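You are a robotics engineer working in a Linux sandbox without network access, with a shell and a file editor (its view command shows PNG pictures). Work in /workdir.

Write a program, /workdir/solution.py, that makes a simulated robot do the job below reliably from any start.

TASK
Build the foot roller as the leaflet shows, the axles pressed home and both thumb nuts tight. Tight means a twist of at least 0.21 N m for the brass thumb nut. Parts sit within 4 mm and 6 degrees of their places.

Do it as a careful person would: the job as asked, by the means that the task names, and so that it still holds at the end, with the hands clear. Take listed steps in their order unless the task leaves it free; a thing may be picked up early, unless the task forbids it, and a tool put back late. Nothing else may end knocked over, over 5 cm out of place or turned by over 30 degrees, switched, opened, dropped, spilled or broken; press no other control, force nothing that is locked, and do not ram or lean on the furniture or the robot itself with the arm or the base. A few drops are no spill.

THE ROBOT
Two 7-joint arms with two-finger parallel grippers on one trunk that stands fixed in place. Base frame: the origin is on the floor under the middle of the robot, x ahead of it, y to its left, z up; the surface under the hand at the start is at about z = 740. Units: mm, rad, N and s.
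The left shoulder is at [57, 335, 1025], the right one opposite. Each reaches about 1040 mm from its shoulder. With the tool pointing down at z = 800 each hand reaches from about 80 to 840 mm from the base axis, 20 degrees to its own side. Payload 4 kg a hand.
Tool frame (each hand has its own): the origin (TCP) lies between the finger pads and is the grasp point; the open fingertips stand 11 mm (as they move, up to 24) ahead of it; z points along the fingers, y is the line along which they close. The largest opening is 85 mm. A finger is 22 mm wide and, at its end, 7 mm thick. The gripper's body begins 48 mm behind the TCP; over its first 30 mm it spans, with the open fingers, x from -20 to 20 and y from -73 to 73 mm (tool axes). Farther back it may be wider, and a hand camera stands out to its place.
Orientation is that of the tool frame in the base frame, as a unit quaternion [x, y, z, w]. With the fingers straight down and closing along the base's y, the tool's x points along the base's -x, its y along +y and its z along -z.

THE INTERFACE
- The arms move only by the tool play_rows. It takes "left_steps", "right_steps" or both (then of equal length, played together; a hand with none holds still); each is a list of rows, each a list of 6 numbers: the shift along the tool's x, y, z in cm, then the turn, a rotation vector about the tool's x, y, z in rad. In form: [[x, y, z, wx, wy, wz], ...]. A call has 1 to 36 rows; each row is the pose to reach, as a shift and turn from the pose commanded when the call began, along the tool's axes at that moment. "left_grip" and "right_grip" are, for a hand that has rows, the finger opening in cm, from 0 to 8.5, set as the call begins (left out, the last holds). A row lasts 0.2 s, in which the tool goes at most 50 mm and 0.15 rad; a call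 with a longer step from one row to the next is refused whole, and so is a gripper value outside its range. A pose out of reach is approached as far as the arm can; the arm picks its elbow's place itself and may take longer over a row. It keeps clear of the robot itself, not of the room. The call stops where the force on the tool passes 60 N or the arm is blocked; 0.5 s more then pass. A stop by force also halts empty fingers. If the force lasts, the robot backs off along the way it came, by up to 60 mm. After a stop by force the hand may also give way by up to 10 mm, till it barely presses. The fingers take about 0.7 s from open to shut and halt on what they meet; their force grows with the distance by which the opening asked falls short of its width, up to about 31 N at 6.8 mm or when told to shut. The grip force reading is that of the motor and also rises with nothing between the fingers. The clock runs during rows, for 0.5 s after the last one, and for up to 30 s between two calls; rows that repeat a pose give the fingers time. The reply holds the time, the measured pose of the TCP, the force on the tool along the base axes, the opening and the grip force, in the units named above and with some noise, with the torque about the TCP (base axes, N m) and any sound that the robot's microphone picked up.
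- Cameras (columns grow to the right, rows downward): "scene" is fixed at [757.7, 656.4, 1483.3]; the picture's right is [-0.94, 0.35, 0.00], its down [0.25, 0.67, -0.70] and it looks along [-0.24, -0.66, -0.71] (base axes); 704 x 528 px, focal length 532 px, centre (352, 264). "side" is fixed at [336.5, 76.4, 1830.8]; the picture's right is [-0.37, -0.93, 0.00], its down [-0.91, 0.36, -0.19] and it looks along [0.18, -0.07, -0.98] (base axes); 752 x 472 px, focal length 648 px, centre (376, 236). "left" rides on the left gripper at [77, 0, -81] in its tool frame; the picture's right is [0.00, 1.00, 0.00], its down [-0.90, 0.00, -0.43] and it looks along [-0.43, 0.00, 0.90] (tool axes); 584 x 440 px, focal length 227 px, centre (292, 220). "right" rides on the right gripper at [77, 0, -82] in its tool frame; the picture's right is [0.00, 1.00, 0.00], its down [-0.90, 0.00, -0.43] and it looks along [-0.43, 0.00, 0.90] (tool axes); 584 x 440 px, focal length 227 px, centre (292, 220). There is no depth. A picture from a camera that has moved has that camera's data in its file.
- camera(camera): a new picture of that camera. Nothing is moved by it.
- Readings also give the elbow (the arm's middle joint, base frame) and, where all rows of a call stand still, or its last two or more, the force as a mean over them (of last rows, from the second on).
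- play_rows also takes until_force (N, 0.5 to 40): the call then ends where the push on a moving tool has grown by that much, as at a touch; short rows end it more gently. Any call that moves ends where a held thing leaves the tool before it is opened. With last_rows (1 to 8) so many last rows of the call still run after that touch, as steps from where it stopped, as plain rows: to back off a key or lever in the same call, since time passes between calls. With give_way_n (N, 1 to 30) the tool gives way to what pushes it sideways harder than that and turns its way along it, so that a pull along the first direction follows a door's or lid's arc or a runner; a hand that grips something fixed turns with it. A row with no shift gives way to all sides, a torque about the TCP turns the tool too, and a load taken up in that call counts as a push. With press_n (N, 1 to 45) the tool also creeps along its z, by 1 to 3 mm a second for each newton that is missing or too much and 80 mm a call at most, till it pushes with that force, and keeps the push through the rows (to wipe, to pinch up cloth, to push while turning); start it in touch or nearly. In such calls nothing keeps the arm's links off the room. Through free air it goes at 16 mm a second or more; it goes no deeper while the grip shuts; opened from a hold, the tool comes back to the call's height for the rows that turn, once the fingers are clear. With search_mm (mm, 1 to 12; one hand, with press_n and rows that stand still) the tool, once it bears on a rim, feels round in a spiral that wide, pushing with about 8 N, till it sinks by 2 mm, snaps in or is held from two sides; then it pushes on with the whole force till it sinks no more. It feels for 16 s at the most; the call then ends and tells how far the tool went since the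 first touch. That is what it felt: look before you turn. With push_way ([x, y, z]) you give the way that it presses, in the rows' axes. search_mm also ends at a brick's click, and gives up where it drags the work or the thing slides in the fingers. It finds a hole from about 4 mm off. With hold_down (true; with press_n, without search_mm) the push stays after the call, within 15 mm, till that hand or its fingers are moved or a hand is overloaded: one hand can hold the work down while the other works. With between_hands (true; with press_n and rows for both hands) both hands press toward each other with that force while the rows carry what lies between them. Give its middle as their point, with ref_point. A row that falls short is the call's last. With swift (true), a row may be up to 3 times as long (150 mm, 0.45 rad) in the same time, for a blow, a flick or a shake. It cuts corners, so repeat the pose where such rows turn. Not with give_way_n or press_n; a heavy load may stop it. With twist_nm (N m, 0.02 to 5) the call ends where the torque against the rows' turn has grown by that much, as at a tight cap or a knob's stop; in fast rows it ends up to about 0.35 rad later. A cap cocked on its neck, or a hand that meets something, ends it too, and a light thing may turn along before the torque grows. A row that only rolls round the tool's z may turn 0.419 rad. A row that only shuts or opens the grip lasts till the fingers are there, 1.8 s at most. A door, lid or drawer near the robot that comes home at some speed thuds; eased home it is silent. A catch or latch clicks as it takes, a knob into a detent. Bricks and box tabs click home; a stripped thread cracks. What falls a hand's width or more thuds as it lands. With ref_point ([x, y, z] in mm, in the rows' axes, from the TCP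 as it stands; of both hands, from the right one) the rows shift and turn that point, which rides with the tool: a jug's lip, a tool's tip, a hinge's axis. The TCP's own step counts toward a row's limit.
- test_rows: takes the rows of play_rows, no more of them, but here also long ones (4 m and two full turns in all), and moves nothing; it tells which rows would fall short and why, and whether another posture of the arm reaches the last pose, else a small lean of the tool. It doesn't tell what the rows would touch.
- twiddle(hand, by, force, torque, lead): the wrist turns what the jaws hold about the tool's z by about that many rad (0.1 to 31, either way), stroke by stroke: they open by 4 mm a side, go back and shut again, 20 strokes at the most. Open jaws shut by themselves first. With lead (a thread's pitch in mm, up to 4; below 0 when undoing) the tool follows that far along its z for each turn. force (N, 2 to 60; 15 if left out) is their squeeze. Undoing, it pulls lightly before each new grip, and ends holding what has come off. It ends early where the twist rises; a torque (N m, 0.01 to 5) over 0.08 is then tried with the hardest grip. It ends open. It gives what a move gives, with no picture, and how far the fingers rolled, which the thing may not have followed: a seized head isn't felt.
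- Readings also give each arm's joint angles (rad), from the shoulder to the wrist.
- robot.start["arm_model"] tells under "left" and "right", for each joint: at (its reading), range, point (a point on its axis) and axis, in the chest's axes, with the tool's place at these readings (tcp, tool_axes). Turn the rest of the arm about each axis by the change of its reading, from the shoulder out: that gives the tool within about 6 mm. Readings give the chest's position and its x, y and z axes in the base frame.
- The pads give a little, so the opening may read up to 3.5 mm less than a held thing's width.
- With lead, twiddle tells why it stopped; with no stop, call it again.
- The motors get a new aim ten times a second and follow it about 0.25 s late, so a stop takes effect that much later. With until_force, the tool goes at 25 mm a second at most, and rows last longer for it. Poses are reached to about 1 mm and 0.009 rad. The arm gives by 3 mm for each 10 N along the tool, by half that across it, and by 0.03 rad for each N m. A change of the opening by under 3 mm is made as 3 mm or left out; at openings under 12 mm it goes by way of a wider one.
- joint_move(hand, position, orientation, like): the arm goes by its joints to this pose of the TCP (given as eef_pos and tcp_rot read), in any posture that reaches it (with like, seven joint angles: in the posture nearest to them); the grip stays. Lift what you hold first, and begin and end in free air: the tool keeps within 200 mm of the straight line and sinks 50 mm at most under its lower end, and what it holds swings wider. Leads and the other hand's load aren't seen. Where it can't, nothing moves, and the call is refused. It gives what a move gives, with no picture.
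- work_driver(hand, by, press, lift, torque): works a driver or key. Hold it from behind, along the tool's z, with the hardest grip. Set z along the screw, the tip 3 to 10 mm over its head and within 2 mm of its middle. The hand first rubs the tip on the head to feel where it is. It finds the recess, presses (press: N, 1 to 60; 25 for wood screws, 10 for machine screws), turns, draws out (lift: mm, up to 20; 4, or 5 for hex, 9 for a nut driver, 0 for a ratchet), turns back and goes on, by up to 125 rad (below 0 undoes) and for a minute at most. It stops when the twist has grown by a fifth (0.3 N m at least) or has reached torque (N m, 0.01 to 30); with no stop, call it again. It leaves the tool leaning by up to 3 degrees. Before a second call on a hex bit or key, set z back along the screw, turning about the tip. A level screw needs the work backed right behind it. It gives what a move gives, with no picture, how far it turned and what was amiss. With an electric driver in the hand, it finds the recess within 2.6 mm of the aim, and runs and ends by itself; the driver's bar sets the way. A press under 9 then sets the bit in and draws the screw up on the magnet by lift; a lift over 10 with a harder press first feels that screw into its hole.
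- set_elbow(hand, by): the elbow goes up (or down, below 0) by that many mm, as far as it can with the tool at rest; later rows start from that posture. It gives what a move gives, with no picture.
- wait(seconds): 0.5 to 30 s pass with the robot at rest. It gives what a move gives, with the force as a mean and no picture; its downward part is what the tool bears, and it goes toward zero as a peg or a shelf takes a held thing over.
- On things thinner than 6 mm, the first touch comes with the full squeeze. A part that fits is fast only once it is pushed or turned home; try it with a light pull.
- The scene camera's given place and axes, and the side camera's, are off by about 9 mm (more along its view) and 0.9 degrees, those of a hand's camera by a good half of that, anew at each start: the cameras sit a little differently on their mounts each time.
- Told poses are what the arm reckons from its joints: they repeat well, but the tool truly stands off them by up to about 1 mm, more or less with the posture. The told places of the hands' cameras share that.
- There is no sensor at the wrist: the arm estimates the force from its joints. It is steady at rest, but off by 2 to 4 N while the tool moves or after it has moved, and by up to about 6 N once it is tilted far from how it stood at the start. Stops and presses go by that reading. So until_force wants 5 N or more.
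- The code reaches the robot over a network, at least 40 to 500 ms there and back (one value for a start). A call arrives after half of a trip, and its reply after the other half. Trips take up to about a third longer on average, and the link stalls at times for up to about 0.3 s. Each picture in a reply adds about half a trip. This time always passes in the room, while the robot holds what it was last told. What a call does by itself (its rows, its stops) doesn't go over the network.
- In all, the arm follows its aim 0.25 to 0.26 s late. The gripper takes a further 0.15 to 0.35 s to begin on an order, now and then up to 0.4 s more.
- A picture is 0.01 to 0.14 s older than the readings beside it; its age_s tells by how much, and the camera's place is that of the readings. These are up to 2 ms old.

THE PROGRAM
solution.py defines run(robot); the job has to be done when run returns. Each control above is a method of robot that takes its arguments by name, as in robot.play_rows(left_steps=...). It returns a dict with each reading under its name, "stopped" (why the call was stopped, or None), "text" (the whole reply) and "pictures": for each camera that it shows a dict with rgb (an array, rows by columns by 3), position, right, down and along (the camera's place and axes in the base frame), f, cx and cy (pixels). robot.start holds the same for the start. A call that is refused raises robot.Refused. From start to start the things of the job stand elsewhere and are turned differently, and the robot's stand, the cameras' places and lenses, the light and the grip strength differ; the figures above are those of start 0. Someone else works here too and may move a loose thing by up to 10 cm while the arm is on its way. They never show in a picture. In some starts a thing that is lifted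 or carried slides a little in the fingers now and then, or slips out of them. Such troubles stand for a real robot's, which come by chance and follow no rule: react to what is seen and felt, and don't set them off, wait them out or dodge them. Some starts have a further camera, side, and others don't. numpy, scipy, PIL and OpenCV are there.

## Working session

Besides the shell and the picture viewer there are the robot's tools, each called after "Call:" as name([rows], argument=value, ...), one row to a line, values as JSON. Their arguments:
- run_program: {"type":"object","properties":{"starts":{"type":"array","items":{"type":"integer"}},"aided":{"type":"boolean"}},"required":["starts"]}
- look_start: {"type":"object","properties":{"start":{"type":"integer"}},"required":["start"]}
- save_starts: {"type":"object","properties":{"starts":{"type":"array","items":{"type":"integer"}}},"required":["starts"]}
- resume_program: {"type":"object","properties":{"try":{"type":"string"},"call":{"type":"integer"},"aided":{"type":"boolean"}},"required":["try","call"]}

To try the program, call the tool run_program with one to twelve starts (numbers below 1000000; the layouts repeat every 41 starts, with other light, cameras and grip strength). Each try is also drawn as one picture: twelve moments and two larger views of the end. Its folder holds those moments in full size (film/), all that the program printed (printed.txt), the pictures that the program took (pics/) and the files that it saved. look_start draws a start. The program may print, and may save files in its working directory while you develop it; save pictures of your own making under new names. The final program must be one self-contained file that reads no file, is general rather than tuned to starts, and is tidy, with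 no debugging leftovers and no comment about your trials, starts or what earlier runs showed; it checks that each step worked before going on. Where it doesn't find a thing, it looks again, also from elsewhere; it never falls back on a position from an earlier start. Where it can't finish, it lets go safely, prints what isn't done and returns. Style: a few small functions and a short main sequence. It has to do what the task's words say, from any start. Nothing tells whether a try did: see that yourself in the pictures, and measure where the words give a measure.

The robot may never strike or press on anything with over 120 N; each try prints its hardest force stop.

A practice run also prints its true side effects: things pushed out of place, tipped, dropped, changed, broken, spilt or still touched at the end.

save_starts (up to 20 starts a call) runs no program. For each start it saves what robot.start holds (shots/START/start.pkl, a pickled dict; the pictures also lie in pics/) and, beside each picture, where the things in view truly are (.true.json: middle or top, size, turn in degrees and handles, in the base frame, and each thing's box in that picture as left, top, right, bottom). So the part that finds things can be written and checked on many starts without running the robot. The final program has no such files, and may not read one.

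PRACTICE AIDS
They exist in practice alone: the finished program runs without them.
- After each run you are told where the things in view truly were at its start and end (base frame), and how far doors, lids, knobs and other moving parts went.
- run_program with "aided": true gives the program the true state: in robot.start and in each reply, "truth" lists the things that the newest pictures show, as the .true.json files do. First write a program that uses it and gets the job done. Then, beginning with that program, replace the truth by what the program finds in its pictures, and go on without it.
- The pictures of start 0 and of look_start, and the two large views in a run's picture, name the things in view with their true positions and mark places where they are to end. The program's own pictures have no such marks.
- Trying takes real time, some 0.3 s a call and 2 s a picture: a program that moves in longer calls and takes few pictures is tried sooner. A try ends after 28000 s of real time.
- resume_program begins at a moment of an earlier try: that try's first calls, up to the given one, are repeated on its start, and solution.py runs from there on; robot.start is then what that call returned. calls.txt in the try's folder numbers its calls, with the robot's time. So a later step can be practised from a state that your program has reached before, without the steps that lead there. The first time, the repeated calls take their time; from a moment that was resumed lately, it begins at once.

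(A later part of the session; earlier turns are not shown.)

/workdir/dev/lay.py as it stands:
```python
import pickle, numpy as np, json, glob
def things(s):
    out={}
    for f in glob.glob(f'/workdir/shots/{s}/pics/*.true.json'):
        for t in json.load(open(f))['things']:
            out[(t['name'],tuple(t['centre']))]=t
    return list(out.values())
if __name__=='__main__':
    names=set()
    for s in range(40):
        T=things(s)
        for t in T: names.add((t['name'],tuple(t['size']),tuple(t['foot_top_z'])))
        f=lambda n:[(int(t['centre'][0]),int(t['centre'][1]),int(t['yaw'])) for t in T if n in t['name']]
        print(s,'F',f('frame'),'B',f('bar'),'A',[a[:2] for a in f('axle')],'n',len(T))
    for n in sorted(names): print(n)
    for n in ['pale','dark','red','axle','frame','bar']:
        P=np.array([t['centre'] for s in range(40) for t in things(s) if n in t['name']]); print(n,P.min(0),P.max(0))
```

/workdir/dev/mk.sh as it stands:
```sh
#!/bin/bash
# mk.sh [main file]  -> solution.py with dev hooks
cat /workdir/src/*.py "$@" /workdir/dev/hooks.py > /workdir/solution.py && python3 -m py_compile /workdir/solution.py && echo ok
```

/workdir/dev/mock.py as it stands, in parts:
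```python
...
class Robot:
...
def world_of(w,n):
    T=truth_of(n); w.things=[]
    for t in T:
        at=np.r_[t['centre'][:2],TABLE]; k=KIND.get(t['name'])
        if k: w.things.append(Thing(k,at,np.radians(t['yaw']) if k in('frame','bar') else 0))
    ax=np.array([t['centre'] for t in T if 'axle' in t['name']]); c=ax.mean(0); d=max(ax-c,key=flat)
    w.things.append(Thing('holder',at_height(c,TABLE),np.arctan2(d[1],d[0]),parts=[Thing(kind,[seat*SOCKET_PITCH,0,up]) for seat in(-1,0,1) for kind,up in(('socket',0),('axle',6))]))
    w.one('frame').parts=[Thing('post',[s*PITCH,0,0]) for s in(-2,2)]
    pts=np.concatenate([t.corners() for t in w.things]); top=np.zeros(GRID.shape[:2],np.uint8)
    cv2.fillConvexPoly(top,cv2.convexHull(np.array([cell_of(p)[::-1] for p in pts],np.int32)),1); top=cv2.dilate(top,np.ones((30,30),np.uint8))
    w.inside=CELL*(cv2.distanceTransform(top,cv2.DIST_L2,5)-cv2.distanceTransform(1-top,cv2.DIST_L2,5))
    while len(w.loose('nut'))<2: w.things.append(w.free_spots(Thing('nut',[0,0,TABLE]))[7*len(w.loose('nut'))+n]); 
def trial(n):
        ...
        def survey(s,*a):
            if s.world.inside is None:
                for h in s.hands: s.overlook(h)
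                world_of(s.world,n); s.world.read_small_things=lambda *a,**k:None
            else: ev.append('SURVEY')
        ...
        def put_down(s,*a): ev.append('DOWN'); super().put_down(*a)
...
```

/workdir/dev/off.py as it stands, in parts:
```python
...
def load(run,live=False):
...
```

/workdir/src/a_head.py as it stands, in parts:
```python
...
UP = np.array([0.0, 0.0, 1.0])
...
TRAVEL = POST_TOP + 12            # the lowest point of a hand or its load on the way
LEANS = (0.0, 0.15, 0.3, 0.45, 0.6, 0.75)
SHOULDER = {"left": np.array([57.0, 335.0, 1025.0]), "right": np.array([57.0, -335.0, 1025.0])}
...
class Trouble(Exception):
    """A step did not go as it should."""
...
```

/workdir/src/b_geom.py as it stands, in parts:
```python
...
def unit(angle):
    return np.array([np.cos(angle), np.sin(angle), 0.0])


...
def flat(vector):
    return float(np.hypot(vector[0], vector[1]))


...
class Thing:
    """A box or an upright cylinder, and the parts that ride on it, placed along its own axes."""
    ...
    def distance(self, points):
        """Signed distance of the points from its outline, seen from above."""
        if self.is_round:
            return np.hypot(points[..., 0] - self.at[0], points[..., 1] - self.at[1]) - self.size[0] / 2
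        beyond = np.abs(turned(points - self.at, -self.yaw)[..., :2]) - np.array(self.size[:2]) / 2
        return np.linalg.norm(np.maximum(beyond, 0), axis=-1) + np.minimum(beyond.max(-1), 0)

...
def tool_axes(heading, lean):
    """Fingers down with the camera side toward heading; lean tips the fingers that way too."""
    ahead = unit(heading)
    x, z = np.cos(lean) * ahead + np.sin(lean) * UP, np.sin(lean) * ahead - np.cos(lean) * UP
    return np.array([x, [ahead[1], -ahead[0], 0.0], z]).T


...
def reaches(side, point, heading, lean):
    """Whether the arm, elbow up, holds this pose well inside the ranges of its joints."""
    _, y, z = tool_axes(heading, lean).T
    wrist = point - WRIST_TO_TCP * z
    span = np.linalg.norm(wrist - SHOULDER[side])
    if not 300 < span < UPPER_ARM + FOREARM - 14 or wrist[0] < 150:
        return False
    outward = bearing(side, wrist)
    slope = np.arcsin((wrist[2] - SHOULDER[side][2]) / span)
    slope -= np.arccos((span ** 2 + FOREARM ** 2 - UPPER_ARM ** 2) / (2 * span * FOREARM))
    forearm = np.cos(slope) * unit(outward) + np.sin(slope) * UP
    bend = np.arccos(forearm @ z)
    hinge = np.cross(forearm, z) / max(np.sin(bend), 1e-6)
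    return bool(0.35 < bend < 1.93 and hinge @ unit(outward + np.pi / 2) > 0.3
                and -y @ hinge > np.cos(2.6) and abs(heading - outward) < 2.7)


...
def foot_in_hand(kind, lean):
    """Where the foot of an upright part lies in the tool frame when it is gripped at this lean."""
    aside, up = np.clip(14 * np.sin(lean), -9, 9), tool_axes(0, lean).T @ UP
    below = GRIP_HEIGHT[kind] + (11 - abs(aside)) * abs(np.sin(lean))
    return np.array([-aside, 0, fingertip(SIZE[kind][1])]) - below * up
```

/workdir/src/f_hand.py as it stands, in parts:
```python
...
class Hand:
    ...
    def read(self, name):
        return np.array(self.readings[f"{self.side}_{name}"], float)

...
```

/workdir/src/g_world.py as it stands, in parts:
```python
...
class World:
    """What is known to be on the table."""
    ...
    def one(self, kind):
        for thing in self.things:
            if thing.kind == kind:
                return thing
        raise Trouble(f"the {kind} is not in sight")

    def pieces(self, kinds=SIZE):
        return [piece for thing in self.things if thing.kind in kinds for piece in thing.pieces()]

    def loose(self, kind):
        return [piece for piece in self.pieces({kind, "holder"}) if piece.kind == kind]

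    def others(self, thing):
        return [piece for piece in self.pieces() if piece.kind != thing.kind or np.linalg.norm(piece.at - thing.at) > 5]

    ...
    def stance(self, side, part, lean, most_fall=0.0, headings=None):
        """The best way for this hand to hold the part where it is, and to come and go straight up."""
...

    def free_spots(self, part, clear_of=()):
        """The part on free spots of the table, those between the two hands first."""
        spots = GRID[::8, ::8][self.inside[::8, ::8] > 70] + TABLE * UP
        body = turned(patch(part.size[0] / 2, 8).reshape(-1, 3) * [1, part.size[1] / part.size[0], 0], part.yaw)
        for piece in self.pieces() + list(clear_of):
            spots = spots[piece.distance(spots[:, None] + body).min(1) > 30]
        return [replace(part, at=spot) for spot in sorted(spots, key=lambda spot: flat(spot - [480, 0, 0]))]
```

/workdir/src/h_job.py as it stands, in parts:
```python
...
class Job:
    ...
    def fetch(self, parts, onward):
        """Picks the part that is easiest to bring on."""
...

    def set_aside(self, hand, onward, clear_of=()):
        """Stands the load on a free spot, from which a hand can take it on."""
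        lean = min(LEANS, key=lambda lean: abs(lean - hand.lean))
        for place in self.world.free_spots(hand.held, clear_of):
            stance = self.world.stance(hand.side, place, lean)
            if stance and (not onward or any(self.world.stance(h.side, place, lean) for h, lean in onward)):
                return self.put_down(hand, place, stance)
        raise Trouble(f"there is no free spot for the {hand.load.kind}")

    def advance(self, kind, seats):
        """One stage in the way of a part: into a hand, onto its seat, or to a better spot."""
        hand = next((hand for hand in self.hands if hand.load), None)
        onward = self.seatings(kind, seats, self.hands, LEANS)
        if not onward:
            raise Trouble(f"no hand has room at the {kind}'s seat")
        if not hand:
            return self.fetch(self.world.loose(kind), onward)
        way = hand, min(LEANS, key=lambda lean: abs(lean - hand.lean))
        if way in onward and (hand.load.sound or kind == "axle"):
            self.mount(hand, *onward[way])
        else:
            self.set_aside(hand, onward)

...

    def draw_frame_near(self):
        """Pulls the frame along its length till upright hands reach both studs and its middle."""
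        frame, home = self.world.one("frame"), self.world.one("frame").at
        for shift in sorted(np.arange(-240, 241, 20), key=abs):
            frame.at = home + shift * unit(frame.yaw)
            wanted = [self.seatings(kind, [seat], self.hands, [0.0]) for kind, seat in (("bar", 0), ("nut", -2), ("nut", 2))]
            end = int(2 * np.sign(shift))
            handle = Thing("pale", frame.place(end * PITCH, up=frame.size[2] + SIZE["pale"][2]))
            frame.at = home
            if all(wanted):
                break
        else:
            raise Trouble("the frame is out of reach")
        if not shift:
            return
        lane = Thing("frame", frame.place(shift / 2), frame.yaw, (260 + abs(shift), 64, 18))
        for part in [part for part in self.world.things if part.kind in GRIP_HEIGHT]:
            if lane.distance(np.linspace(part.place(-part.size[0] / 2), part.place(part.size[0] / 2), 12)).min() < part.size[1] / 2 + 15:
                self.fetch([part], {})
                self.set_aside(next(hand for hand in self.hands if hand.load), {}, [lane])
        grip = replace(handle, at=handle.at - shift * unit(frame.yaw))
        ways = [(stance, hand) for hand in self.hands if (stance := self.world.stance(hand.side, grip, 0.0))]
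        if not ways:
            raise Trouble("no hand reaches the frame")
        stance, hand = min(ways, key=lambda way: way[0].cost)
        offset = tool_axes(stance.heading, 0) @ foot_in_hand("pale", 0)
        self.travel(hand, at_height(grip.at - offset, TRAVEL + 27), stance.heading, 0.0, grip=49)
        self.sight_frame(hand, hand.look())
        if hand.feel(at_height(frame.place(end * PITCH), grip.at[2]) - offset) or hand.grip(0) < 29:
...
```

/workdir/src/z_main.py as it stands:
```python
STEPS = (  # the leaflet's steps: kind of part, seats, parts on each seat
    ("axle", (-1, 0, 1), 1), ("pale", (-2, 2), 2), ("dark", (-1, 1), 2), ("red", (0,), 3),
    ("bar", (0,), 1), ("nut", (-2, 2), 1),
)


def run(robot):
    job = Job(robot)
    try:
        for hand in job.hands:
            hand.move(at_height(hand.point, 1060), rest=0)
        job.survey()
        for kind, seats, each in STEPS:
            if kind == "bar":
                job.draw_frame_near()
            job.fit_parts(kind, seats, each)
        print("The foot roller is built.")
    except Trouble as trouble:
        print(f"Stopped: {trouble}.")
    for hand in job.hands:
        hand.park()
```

```bash
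cd /workdir && sed -i "s/\[7\*len(w.loose('nut'))+n\]);/[len(w.loose('nut'))]);/" dev/mock.py && python3 - <<'E'
import sys; sys.path.insert(0,'dev')
from lay import *
for s in (3,6,11,15,23,25):
    print(s,[(t['name'].split()[0]+t['name'].split()[-1][0],int(t['centre'][0]),int(t['centre'][1]))+((int(t['yaw']),) if t['size'][0]>100 else ()) for t in things(s)])
print([ (s,sum('nut' in t['name'] for t in things(s)),sum('pale' in t['name'] for t in things(s)),sum('dark' in t['name'] for t in things(s)),sum('red' in t['name'] for t in things(s)),sum('axle' in t['name'] for t in things(s))) for s in range(40)])
E
```

```text
3 [('footf', 572, 29, -96), ('woodenb', 449, 55, -88), ('paler', 466, 245), ('paler', 556, 461), ('paler', 564, 256), ('paler', 468, 313), ('darkr', 548, 351), ('darkr', 685, 210), ('darkr', 674, 103), ('darkr', 455, 494), ('redr', 452, -163), ('redr', 729, -57), ('redr', 552, -201), ('steela', 705, -185), ('steela', 710, -235), ('steela', 714, -285)]
6 [('footf', 505, 201, -78), ('woodenb', 348, 163, -83), ('paler', 385, 359), ('paler', 424, 227), ('paler', 441, 568), ('paler', 281, 357), ('darkr', 530, 427), ('darkr', 619, 218), ('darkr', 275, 589), ('darkr', 289, 425), ('redr', 593, -160), ('redr', 457, -88), ('redr', 591, -271), ('steela', 645, -18), ('steela', 655, -66), ('steela', 666, -115)]
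11 [('footf', 442, -62, -141), ('woodenb', 334, -378, -90), ('paler', 387, 88), ('paler', 484, 430), ('paler', 467, 161), ('paler', 387, 318), ('darkr', 481, 253), ('darkr', 349, 218), ('darkr', 540, 279), ('darkr', 372, 402), ('redr', 605, -143), ('redr', 499, -255), ('redr', 412, -377), ('steela', 547, -288), ('steela', 547, -338), ('steela', 548, -388)]
15 [('footf', 438, 2, 90), ('woodenb', 346, 67, -92), ('paler', 564, 410), ('paler', 439, 193), ('paler', 388, 332), ('paler', 452, 275), ('darkr', 506, 508), ('darkr', 408, 426), ('darkr', 310, 334), ('darkr', 531, 321), ('redr', 526, -13), ('redr', 310, -328), ('redr', 343, -121), ('steela', 554, -189), ('steela', 550, -238), ('steela', 547, -288)]
23 [('footf', 455, -69, 64), ('woodenb', 318, -25, -86), ('paler', 354, 367), ('paler', 357, 153), ('paler', 439, 254), ('paler', 283, 297), ('darkr', 602, -87), ('darkr', 459, 182), ('darkr', 548, 183), ('darkr', 293, 159), ('redr', 610, -230), ('redr', 412, -317), ('redr', 394, -411), ('steela', 550, -259), ('steela', 551, -309), ('steela', 552, -359)]
25 [('footf', 611, -86, -93), ('woodenb', 455, -105, -108), ('paler', 636, 421), ('paler', 545, 189), ('paler', 815, 157), ('paler', 551, 318), ('darkr', 736, 194), ('darkr', 650, 336), ('darkr', 753, -109), ('darkr', 618, 207), ('redr', 595, -265), ('redr', 556, -391), ('redr', 742, -226), ('steela', 652, -327), ('steela', 640, -376), ('steela', 629, -425)]
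[(0, 0, 4, 4, 3, 3), (1, 0, 4, 4, 3, 3), (2, 0, 4, 4, 3, 3), (3, 0, 4, 4, 3, 3), (4, 0, 4, 4, 3, 3), (5, 0, 4, 4, 3, 3), (6, 0, 4, 4, 3, 3), (7, 0, 4, 4, 3, 3), (8, 0, 4, 4, 3, 3), (9, 0, 4, 4, 3, 3), (10, 0, 4, 4, 3, 3), (11, 0, 4, 4, 3, 3), (12, 0, 4, 4, 3, 3), (13, 0, 4, 4, 3, 3), (14, 0, 4, 4, 3, 3), (15, 0, 4, 4, 3, 3), (16, 0, 4, 4, 3, 3), (17, 0, 4, 4, 3, 3), (18, 0, 4, 4, 3, 3), (19, 0, 4, 4, 3, 3), (20, 0, 4, 4, 3, 3), (21, 0, 4, 4, 3, 3), (22, 0, 4, 4, 3, 3), (23, 0, 4, 4, 3, 3), (24, 0, 4, 4, 3, 3), (25, 0, 4, 4, 3, 3), (26, 0, 4, 4, 3, 3), (27, 0, 4, 4, 3, 3), (28, 0, 4, 4, 3, 3), (29, 0, 4, 4, 3, 3), (30, 0, 4, 4, 3, 3), (31, 0, 4, 4, 3, 3), (32, 0, 4, 4, 3, 3), (33, 0, 4, 4, 3, 3), (34, 0, 4, 4, 3, 3), (35, 0, 4, 4, 3, 3), (36, 0, 4, 4, 3, 3), (37, 0, 4, 4, 3, 3), (38, 0, 4, 4, 3, 3), (39, 0, 4, 4, 3, 3)]
```

```bash
cd /workdir && python3 - <<'E'
import pickle,numpy as np
s=pickle.load(open('shots/0/start.pkl','rb'))
m=s['arm_model']['right']
print(m.keys() if isinstance(m,dict) else type(m))
for j in (m['joints'] if 'joints' in m else m): print(j)
E
python3 - <<'E'
import sys; sys.path.insert(0,'/workdir/dev')
from mock import *
for n,xy in ((6,(281,357)),(15,(310,334)),(23,(283,297))):
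    w=World(); world_of(w,n); p=min(w.things,key=lambda t:flat(t.at-np.r_[xy,0]))
    for lean in (0,.15,.3,.45,.6,-.15,-.3,-.45):
        print(n,lean,w.stance('left',p,lean), [round(h,1) for h in np.arange(-10,11)*np.pi/12 if all(reaches('left',p.at-tool_axes(h,lean)@foot_in_hand(p.kind,lean)+u*UP,h,lean) for u in (0,167))])
E
```

```text
dict_keys(['at', 'range', 'point', 'axis', 'slides', 'tcp', 'tool_axes'])
at
range
point
axis
slides
tcp
tool_axes
6 0 None []
6 0.15 None []
6 0.3 None []
6 0.45 None []
6 0.6 None []
6 -0.15 None []
6 -0.3 Stance(cost=np.float64(0.2114159265358979), heading=np.float64(0.6214990833367605), lean=-0.3, fall=np.float64(0.0)) [np.float64(-0.8), np.float64(-0.5), np.float64(-0.3), np.float64(0.0), np.float64(0.3), np.float64(0.5), np.float64(0.8)]
6 -0.45 Stance(cost=np.float64(0.43641592653589795), heading=np.float64(0.6214990833367605), lean=-0.45, fall=np.float64(0.0)) [np.float64(-1.0), np.float64(-0.8), np.float64(-0.5), np.float64(-0.3), np.float64(0.0), np.float64(0.3), np.float64(0.5), np.float64(0.8), np.float64(1.0), np.float64(1.3)]
15 0 None []
15 0.15 None []
15 0.3 None []
15 0.45 None []
15 0.6 None []
15 -0.15 Stance(cost=np.float64(0.045), heading=np.float64(-0.0039525485867501955), lean=-0.15, fall=np.float64(0.0)) [np.float64(-0.5), np.float64(-0.3), np.float64(0.0), np.float64(0.3), np.float64(0.5)]
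15 -0.3 Stance(cost=np.float64(0.18), heading=np.float64(-0.0039525485867501955), lean=-0.3, fall=np.float64(0.0)) [np.float64(-1.3), np.float64(-1.0), np.float64(-0.8), np.float64(-0.5), np.float64(-0.3), np.float64(0.0), np.float64(0.3), np.float64(0.5), np.float64(0.8), np.float64(1.0)]
15 -0.45 Stance(cost=np.float64(0.405), heading=np.float64(-0.0039525485867501955), lean=-0.45, fall=np.float64(0.0)) [np.float64(-1.3), np.float64(-1.0), np.float64(-0.8), np.float64(-0.5), np.float64(-0.3), np.float64(0.0), np.float64(0.3), np.float64(0.5), np.float64(0.8), np.float64(1.0), np.float64(1.3)]
23 0 None []
23 0.15 None []
23 0.3 None []
23 0.45 None []
23 0.6 None []
23 -0.15 None []
23 -0.3 Stance(cost=np.float64(0.18), heading=np.float64(-0.16658339665976332), lean=-0.3, fall=np.float64(0.0)) [np.float64(-1.0), np.float64(-0.8), np.float64(-0.5), np.float64(-0.3), np.float64(0.0), np.float64(0.3), np.float64(0.5), np.float64(0.8)]
23 -0.45 Stance(cost=np.float64(0.405), heading=np.float64(-0.16658339665976332), lean=-0.45, fall=np.float64(0.0)) [np.float64(-1.3), np.float64(-1.0), np.float64(-0.8), np.float64(-0.5), np.float64(-0.3), np.float64(0.0), np.float64(0.3), np.float64(0.5), np.float64(0.8), np.float64(1.0)]
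```

```bash
cd /workdir && python3 - <<'E'
import pickle,numpy as np,sys
s=pickle.load(open('shots/0/start.pkl','rb'))
print(np.round(s['arm_model']['right']['range'],2).tolist())
sys.path.insert(0,'dev')
from lay import *
SH=np.array([[57,335],[57,-335]])
d=lambda t:int(np.linalg.norm(SH-t['centre'][:2],axis=1).min())
print('bar',sorted((d(t),s) for s in range(40) for t in things(s) if 'bar' in t['name'])[:8])
print('rol',sorted((d(t),s) for s in range(40) for t in things(s) if 'roller' in t['name'] and 'frame' not in t['name'])[:16])
E
grep -h "nut" runs/*/printed.txt | head -5; ls runs/007_start1
```

```text
[[-3.05, 3.05], [-2.2, 2.2], [-3.05, 3.05], [0.03, 2.53], [-3.05, 3.05], [-2.04, 2.04], [-3.05, 3.05]]
bar [(280, 11), (338, 6), (342, 34), (344, 37), (354, 20), (357, 28), (359, 31), (379, 0)]
rol [(215, 34), (225, 6), (229, 23), (248, 6), (253, 15), (253, 15), (264, 34), (274, 35), (277, 37), (278, 14), (284, 35), (287, 38), (290, 27), (290, 38), (291, 0), (291, 39)]
calls.txt
film
film.png
log.txt
pics
printed.txt
rec.pkl
solution.py
```

```bash
cd /workdir && python3 - <<'E'
import re
p='src/a_head.py'; s=open(p).read()
s=s.replace("LEANS = (0.0, 0.15, 0.3, 0.45, 0.6, 0.75)","LEANS = (0.0, 0.15, -0.15, 0.3, -0.3, 0.45, -0.45, 0.6, 0.75)")
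open(p,'w').write(s)
p='src/b_geom.py'; s=open(p).read()
s=s.replace("if not 300 < span <","if not 270 < span <")
s=s.replace("""    return bool(0.35 < bend < 1.93 and hinge @ unit(outward + np.pi / 2) > 0.3
                and -y @ hinge > np.cos(2.6) and abs(heading - outward) < 2.7)""","""    return bool(0.15 < bend < 1.93 and hinge @ unit(outward + np.pi / 2) > 0.3
                and -y @ hinge > np.cos(2.6 if bend > 0.35 else 1.9) and abs(heading - outward) < 2.7)""")
open(p,'w').write(s)
E
(python3 dev/mock.py $(seq 0 19) > /tmp/m1.txt 2>&1 & python3 dev/mock.py $(seq 20 39) > /tmp/m2.txt 2>&1; wait); cat /tmp/m1.txt /tmp/m2.txt | sed "s/\['The foot roller is built.'\]/OK/" | grep -E "~-|Trouble|far|roll[lr]|^3[2-9]"
```

```text
0 cpu9 sim823 n214 ra ra ra rpv35 lp lpv35 lp ldv19 ld ldv19 ld~0.15 lr~0.15v39 rrv1 rr rb rn rn~-0.3 DOWN rn OK []
4 cpu9 sim823 n214 ra ra ra lpv35 lp lp~0.15v35 lp~0.15 ldv19 ld ld~0.15v21 ld~0.15 lrv37 rrv1 rr rb rn rn~-0.3 DOWN rn OK []
5 cpu8 sim840 n218 ra ra ra rpv35 rp~0.15 lp~0.15v35 lp~0.15 ldv19 ld ld~0.15v21 ld~-0.3 rrv37 rrv1 rr rb ln ln~-0.3 DOWN rn OK ['farl[759. 129. 964.]', 'farl[751. 119. 964.]', 'farl[743. 109. 964.]']
6 cpu6 sim796 n204 ra~0.15 ra~0.3 ra~0.3 rpv35 lp lpv35 lp~-0.15 ldv19 ld ldv19 ld~-0.15 lrv37 lr~0.15v3 rr~0.15 lb ln ln OK []
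7 cpu11 sim634 n196 ra ra ra lpv35 lp lp~0.15v35 lp~0.15 ldv19 ld rd~0.15v21 ld~0.3 lrv37 rrv1 rr rb ln SURVEY SURVEY SURVEY SURVEY SURVEY SURVEY ['Trouble: no such part is within reach.', 'Stopped: no such part is within reach.'] []
8 cpu10 sim859 n225 ra ra ra lpv35 lp lpv35 lp ldv19 ld ldv19 rd rrv37 rrv1 rr~-0.15 rb rn~-0.3 DOWN rn rn~-0.3 DOWN rn OK []
11 cpu9 sim831 n215 ra ra ra rpv35 rp lpv35 lp ldv19 ld ldv19 ld rrv37 rrv1 rr rb ln ln~-0.3 DOWN ln OK []
12 cpu7 sim837 n215 ra ra~0.15 ra~0.3 lpv35 lp lpv35 lp ldv19 ld ldv19 ld~0.15 rrv37 rrv1 rr rb rn rn~-0.3 DOWN ln OK []
14 cpu9 sim821 n215 ra ra ra lpv35 lp lpv35 lp~0.15 ldv19 ld ldv19 ld~0.15 rrv37 rrv1 rr rb rn rn~-0.3 DOWN rn OK []
15 cpu8 sim425 n171 ra ra ra rpv35 lp lpv35 lp ldv19 ld ldv19 ld~-0.15 lrv37 lrv1 rr~-0.15 SURVEY SURVEY SURVEY SURVEY SURVEY SURVEY ['Trouble: no such part is within reach.', 'Stopped: no such part is within reach.'] []
16 cpu5 sim811 n203 ra~0.3 ra~0.45 ra~0.6!1.7 lpv35 lp lpv35 lp~-0.15 ldv19 ld ldv19 ld lrv37 lrv1 lr~0.3 lb ln ln OK []
17 cpu6 sim796 n204 ra ra ra rpv35 rp rpv35 lp~0.15 rdv19 rd rd~-0.15v21 rd~0.3 rrv37 rrv1 rr rb rn rn OK []
18 cpu7 sim825 n215 ra~0.15 ra~0.15 ra~0.15 rp~0.15v35 lp lp~0.15v35 lp~0.15 ldv19 ld ldv19 ld lrv37 lr~0.15v3 rr rb rn rn~-0.3 DOWN ln OK []
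19 cpu9 sim829 n215 ra ra ra rp~0.15v35 lp lpv35 lp~0.15 ldv19 ld ldv19 ld lrv37 rrv1 rr~0.3 rb rn rn~-0.15 DOWN ln OK []
20 cpu10 sim859 n227 ra ra ra rp~0.15v35 lp lpv35 lp ldv19 ld ldv19 ld lr~0.15v39 lr~0.15v3 rr lb ln~-0.3 DOWN ln ln~0.6 DOWN rn OK []
21 cpu10 sim854 n225 ra ra ra rpv35 lp lpv35 lp~0.3 ldv19 ld ld~0.15v37 ld~0.3 rrv37 rrv1 rr rb rn~-0.15 DOWN rn rn~-0.3 DOWN rn OK []
23 cpu11 sim843 n225 ra ra ra rpv35 rp~0.15 lpv35 lp~-0.15 ldv19 ld ldv19 ld~0.15 rrv37 rrv1 rr rb rn~-0.15 DOWN rn rn~-0.3 DOWN rn OK []
24 cpu7 sim824 n220 ra ra ra~0.15 rpv35 rp~0.15 rp~0.3v35 rp~0.45 rd~0.15v21 rd~0.15 ld~0.15v39 ld~0.15 lr~0.15v39 rrv1 rr DRAG20 rb rn rn~-0.3 DOWN rn OK []
25 cpu7 sim825 n214 ra ra ra rp~0.15v35 lp lp~0.3v36 lp~0.45 ldv19 ld ld~0.3v25 rd~0.3 rrv37 rrv1 rr~0.15 rb rn rn~-0.3 DOWN rn OK []
26 cpu9 sim822 n214 ra ra ra lpv35 lp lpv35 lp ldv19 ld ldv19 ld rrv37 rrv1 rr rb rn rn~-0.3 DOWN rn OK []
27 cpu6 sim823 n212 ra ra ra rpv35 rp~0.15 rp~0.3v36 rp~0.45 rdv19 rd~0.15 rd~0.45v30 rd~0.6 rrv37 rrv1 rr rb rn rn~-0.3 DOWN rn OK []
31 cpu4 sim839 n221 la~0.3 la~0.45 la~0.45 lpv35 lp lp~0.3v35 lp~0.3v0 ldv19 ld ld~0.15v21 ld~0.15 lr~0.15v39 lr~0.45v26 rr~0.45 DRAG80 lb ln ln~-0.3 DOWN ln OK []
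32 cpu8 sim840 n216 ra~0.15 ra~0.15 ra~0.15 lpv35 lp lpv35 lp ldv19 ld ldv19 ld lrv37 lr~0.15v3 rr rb rn rn~0.15 DOWN ln OK []
33 cpu8 sim846 n217 ra~0.15 ra~0.15 ra~0.15 rpv35 rp rp~-0.15v35 rp~0.3 rdv19 ld ld~0.15v21 ld~0.15 rrv37 rrv1 rr~0.45 rb rn ln~-0.15 DOWN rn OK []
34 cpu7 sim423 n171 ra ra ra rpv35 rp lpv35 lp ldv19 ld ld~0.15v21 ld~-0.15 rrv37 rrv1 rr SURVEY SURVEY SURVEY SURVEY SURVEY SURVEY ['Trouble: no such part is within reach.', 'Stopped: no such part is within reach.'] []
35 cpu11 sim846 n225 ra ra ra rpv35 lp lpv35 lp ldv19 ld ldv19 ld lr~0.15v39 lr~0.15v3 rr rb rn~-0.3 DOWN rn rn~-0.3 DOWN rn OK []
36 cpu6 sim917 n253 ra~0.3 ra~0.3 ra~0.45 lpv35 lp lp~0.45v57 lp~0.45v3 ld~0.15v39 ld~0.15 ld~0.45v30 ld~0.45 rr~0.3v59 rr~0.3v23 rr~0.3 rb DOWN rn DOWN DRAG160 rb rn~-0.3 DOWN rn rn~-0.3 DOWN rn OK []
37 cpu6 sim813 n211 ra ra ra~0.15 rpv35 rp rp~0.15v35 lp~0.3v0 ld~0.15v37 ld~0.15 rdv19 ld~0.3 lr~0.15v39 rrv1 rr DRAG40 rb rn rn OK []
38 cpu8 sim425 n171 ra ra ra rp~0.15v35 lp lpv35 lp ldv19 ld ldv19 ld~0.15 rrv37 rrv1 rr SURVEY SURVEY SURVEY SURVEY SURVEY SURVEY ['Trouble: no such part is within reach.', 'Stopped: no such part is within reach.'] []
39 cpu7 sim813 n205 ra~0.15 ra~0.15 ra~0.3 rpv35 rp rpv35 rp~0.3 rdv19 rd rd~0.3v25 ld~0.15v20 rrv37 rrv1 rr~-0.15 rb rn rn OK []
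```

```bash
cd /workdir && python3 - <<'E'
p='src/h_job.py'; s=open(p).read()
a=s.index("    def set_aside("); b=s.index("    def advance(")
s=s[:a]+'''    def set_aside(self, hand, suits):
        """Stands the load on the first free spot that suits."""
        lean = min(LEANS, key=lambda lean: abs(lean - hand.lean))
        for place in self.world.free_spots(hand.held):
            if suits(place) and (stance := self.world.stance(hand.side, place, lean)):
                return self.put_down(hand, place, stance)
        raise Trouble(f"there is no free spot for the {hand.load.kind}")

'''+s[b:]
s=s.replace("self.set_aside(hand, onward)","self.set_aside(hand, lambda place: any(self.world.stance(h.side, place, lean) for h, lean in onward))")
s=s.replace('''    def draw_frame_near(self):''','''    def make_room(self, shift=0.0):
        """Moves the bar and the nuts if they would be hemmed in by the built frame, or by its shift."""
        frame, later = self.world.one("frame"), World()
        built = Thing("frame", frame.place(shift / 2), frame.yaw, (260 + abs(shift), 40, 146))
        later.inside, later.things = self.world.inside, self.world.pieces({"leaflet", "holder"}) + [built]

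        def free(part, leans=(0.0,)):
            line = np.linspace(part.place(-part.size[0] / 2), part.place(part.size[0] / 2), 12)
            return (built.distance(line).min() > part.size[1] / 2 + 20 * bool(shift)
                    and any(later.stance(hand.side, part, lean) for hand in self.hands for lean in leans))

        for part in self.world.loose("bar") + self.world.loose("nut"):
            if not free(part, LEANS if part.is_round else (0.0,)):
                self.fetch([part], {})
                self.set_aside(next(hand for hand in self.hands if hand.load), free)

    def draw_frame_near(self):''')
a=s.index("        lane = Thing("); b=s.index("        grip = replace(handle")
s=s[:a]+"        self.make_room(shift)\n"+s[b:]
open(p,'w').write(s)
p='src/g_world.py'; s=open(p).read()
s=s.replace("def free_spots(self, part, clear_of=()):","def free_spots(self, part):").replace("self.pieces() + list(clear_of)","self.pieces()")
open(p,'w').write(s)
p='src/z_main.py'; s=open(p).read()
s=s.replace("        job.survey()\n","        job.survey()\n        job.make_room()\n")
open(p,'w').write(s)
E
(python3 dev/mock.py $(seq 0 19) > /tmp/m1.txt 2>&1 & python3 dev/mock.py $(seq 20 39) > /tmp/m2.txt 2>&1; wait); cat /tmp/m1.txt /tmp/m2.txt | sed "s/\['The foot roller is built.'\]/OK/" | grep -E "Trouble|far|roll[lr]|DOWN [lr]a|DRAG|Error"
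```

```text
0 cpu10 sim849 n225 rb DOWN ra ra ra rpv35 lp lpv35 lp ldv19 ld ldv19 ld~0.15 lr~0.15v39 rrv1 rr rb rn rn~-0.3 DOWN rn OK []
1 cpu3 sim805 n208 la~0.3 la~0.45 la~0.75!2.2 lpv35 lp lp~0.45v32 lp~0.45 ldv19 ld ld~0.3v25 ld~0.3 lr~0.15v39 lr~0.15v3 lr~0.15 DRAG120 lb ln ln OK []
2 cpu4 sim804 n207 ra ra ra~0.15 rpv35 rp rp~0.3v35 rp~0.45 rdv19 rd~0.45 rd~0.45v30 rd~0.6 rrv37 rrv1 rr DRAG60 rb rn rn OK []
5 cpu8 sim840 n218 ra ra ra rpv35 rp~0.15 lp~0.15v35 lp~0.15 ldv19 ld ld~0.15v21 ld~-0.3 rrv37 rrv1 rr rb ln ln~-0.3 DOWN rn OK ['farl[759. 129. 964.]', 'farl[751. 119. 964.]', 'farl[743. 109. 964.]']
7 cpu12 sim634 n196 ra ra ra lpv35 lp lp~0.15v35 lp~0.15 ldv19 ld rd~0.15v21 ld~0.3 lrv37 rrv1 rr rb ln SURVEY SURVEY SURVEY SURVEY SURVEY SURVEY ['Trouble: no such part is within reach.', 'Stopped: no such part is within reach.'] []
15 cpu10 sim845 n225 rb DOWN ra ra ra rpv35 lp lpv35 lp ldv19 ld ldv19 ld~-0.15 lrv37 lrv1 rr~-0.15 rb rn rn~-0.3 DOWN rn OK []
24 cpu7 sim824 n220 ra ra ra~0.15 rpv35 rp~0.15 rp~0.3v35 rp~0.45 rd~0.15v21 rd~0.15 ld~0.15v39 ld~0.15 lr~0.15v39 rrv1 rr DRAG20 rb rn rn~-0.3 DOWN rn OK []
29 cpu5 sim859 n230 ra~0.3 ra~0.45 la~0.45 lpv35 lp lp~0.45v32 lp~0.45 ldv19 ld ld~0.3v25 ld~0.3 lr~0.15v39 lr~0.15v3 lr~0.15 lb DOWN DRAG120 lb ln ln~-0.45 DOWN ln OK []
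30 cpu4 sim800 n207 ra ra~0.15 ra~0.3 rpv35 rp rp~0.3v35 rp~0.45 rdv19 rd~0.3 rd~0.45v30 rd~0.6v2 rrv37 rrv1 rr DRAG80 rb rn rn OK []
31 cpu4 sim839 n221 la~0.3 la~0.45 la~0.45 lpv35 lp lp~0.3v35 lp~0.3v0 ldv19 ld ld~0.15v21 ld~0.15 lr~0.15v39 lr~0.45v26 rr~0.45 DRAG80 lb ln ln~-0.3 DOWN ln OK []
34 cpu8 sim839 n225 rb DOWN ra ra ra rpv35 rp lpv35 lp ldv19 ld ld~0.15v21 ld~-0.15 rrv37 rrv1 rr rb rn rn~-0.15 DOWN rn OK []
36 cpu6 sim917 n253 ra~0.3 ra~0.3 ra~0.45 lpv35 lp lp~0.45v57 lp~0.45v3 ld~0.15v39 ld~0.15 ld~0.45v30 ld~0.45 rr~0.3v59 rr~0.3v23 rr~0.3 rb DOWN rn DOWN DRAG160 rb rn~-0.3 DOWN rn rn~-0.3 DOWN rn OK []
37 cpu5 sim813 n211 ra ra ra~0.15 rpv35 rp rp~0.15v35 lp~0.3v0 ld~0.15v37 ld~0.15 rdv19 ld~0.3 lr~0.15v39 rrv1 rr DRAG40 rb rn rn OK []
38 cpu9 sim817 n214 rb DOWN ra ra ra rp~0.15v35 lp lpv35 lp ldv19 ld ldv19 ld~0.15 rrv37 rrv1 rr rb rn rn OK []
```

```bash
cd /workdir && python3 - <<'E'
p='src/h_job.py'; s=open(p).read()
a=s.index("    def make_room("); b=s.index("    def draw_frame_near(")
s=s[:a]+'''    def make_room(self, shift=0.0):
        """Moves the bar and the nuts if they would be hemmed in by the built frame, or by its shift."""
        frame, later = self.world.one("frame"), World()
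        later.inside = self.world.inside

        def free(part, leans=(0.0,)):
            length, width = (260, 52) if part.is_round else (224, 36)
            built = Thing("frame", frame.place(shift / 2), frame.yaw, (length + abs(shift), width, 146))
            later.things = self.world.pieces({"leaflet", "holder"}) + [built]
            line = np.linspace(part.place(-part.size[0] / 2), part.place(part.size[0] / 2), 12)
            return (built.distance(line).min() > part.size[1] / 2 + 35 * bool(shift)
                    and any(later.stance(hand.side, part, lean) for hand in self.hands for lean in leans))

        for part in self.world.loose("bar") + self.world.loose("nut"):
            if not free(part, LEANS if part.is_round else (0.0,)):
                self.fetch([part], {})
                self.set_aside(next(hand for hand in self.hands if hand.load), free)

'''+s[b:]
open(p,'w').write(s)
E
python3 dev/mock.py 0 7 15 29 36 | sed "s/\['The foot roller is built.'\]/OK/"; dev/mk.sh
```

```text
0 cpu10 sim849 n225 rb DOWN ra ra ra rpv35 lp lpv35 lp ldv19 ld ldv19 ld~0.15 lr~0.15v39 rrv1 rr rb rn rn~-0.3 DOWN rn OK []
7 cpu9 sim832 n217 rn DOWN ra ra ra lpv35 lp lp~0.15v35 lp~0.15 ldv19 ld rd~0.15v21 ld~0.3 lrv37 rrv1 rr rb ln ln OK []
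15 cpu10 sim845 n225 rb DOWN ra ra ra rpv35 lp lpv35 lp ldv19 ld ldv19 ld~-0.15 lrv37 lrv1 rr~-0.15 rb rn rn~-0.3 DOWN rn OK []
29 cpu4 sim831 n219 ra~0.3 ra~0.45 la~0.45 lpv35 lp lp~0.45v32 lp~0.45 ldv19 ld ld~0.3v25 ld~0.3 lr~0.15v39 lr~0.15v3 lr~0.15 ln DOWN DRAG120 lb ln ln OK []
36 cpu4 sim887 n242 ra~0.3 ra~0.3 ra~0.45 lpv35 lp lp~0.45v57 lp~0.45v3 ld~0.15v39 ld~0.15 ld~0.45v30 ld~0.45 rr~0.3v59 rr~0.3v23 rr~0.3 rb DOWN rn DOWN rn DOWN DRAG160 rb rn rn OK []
ok
```

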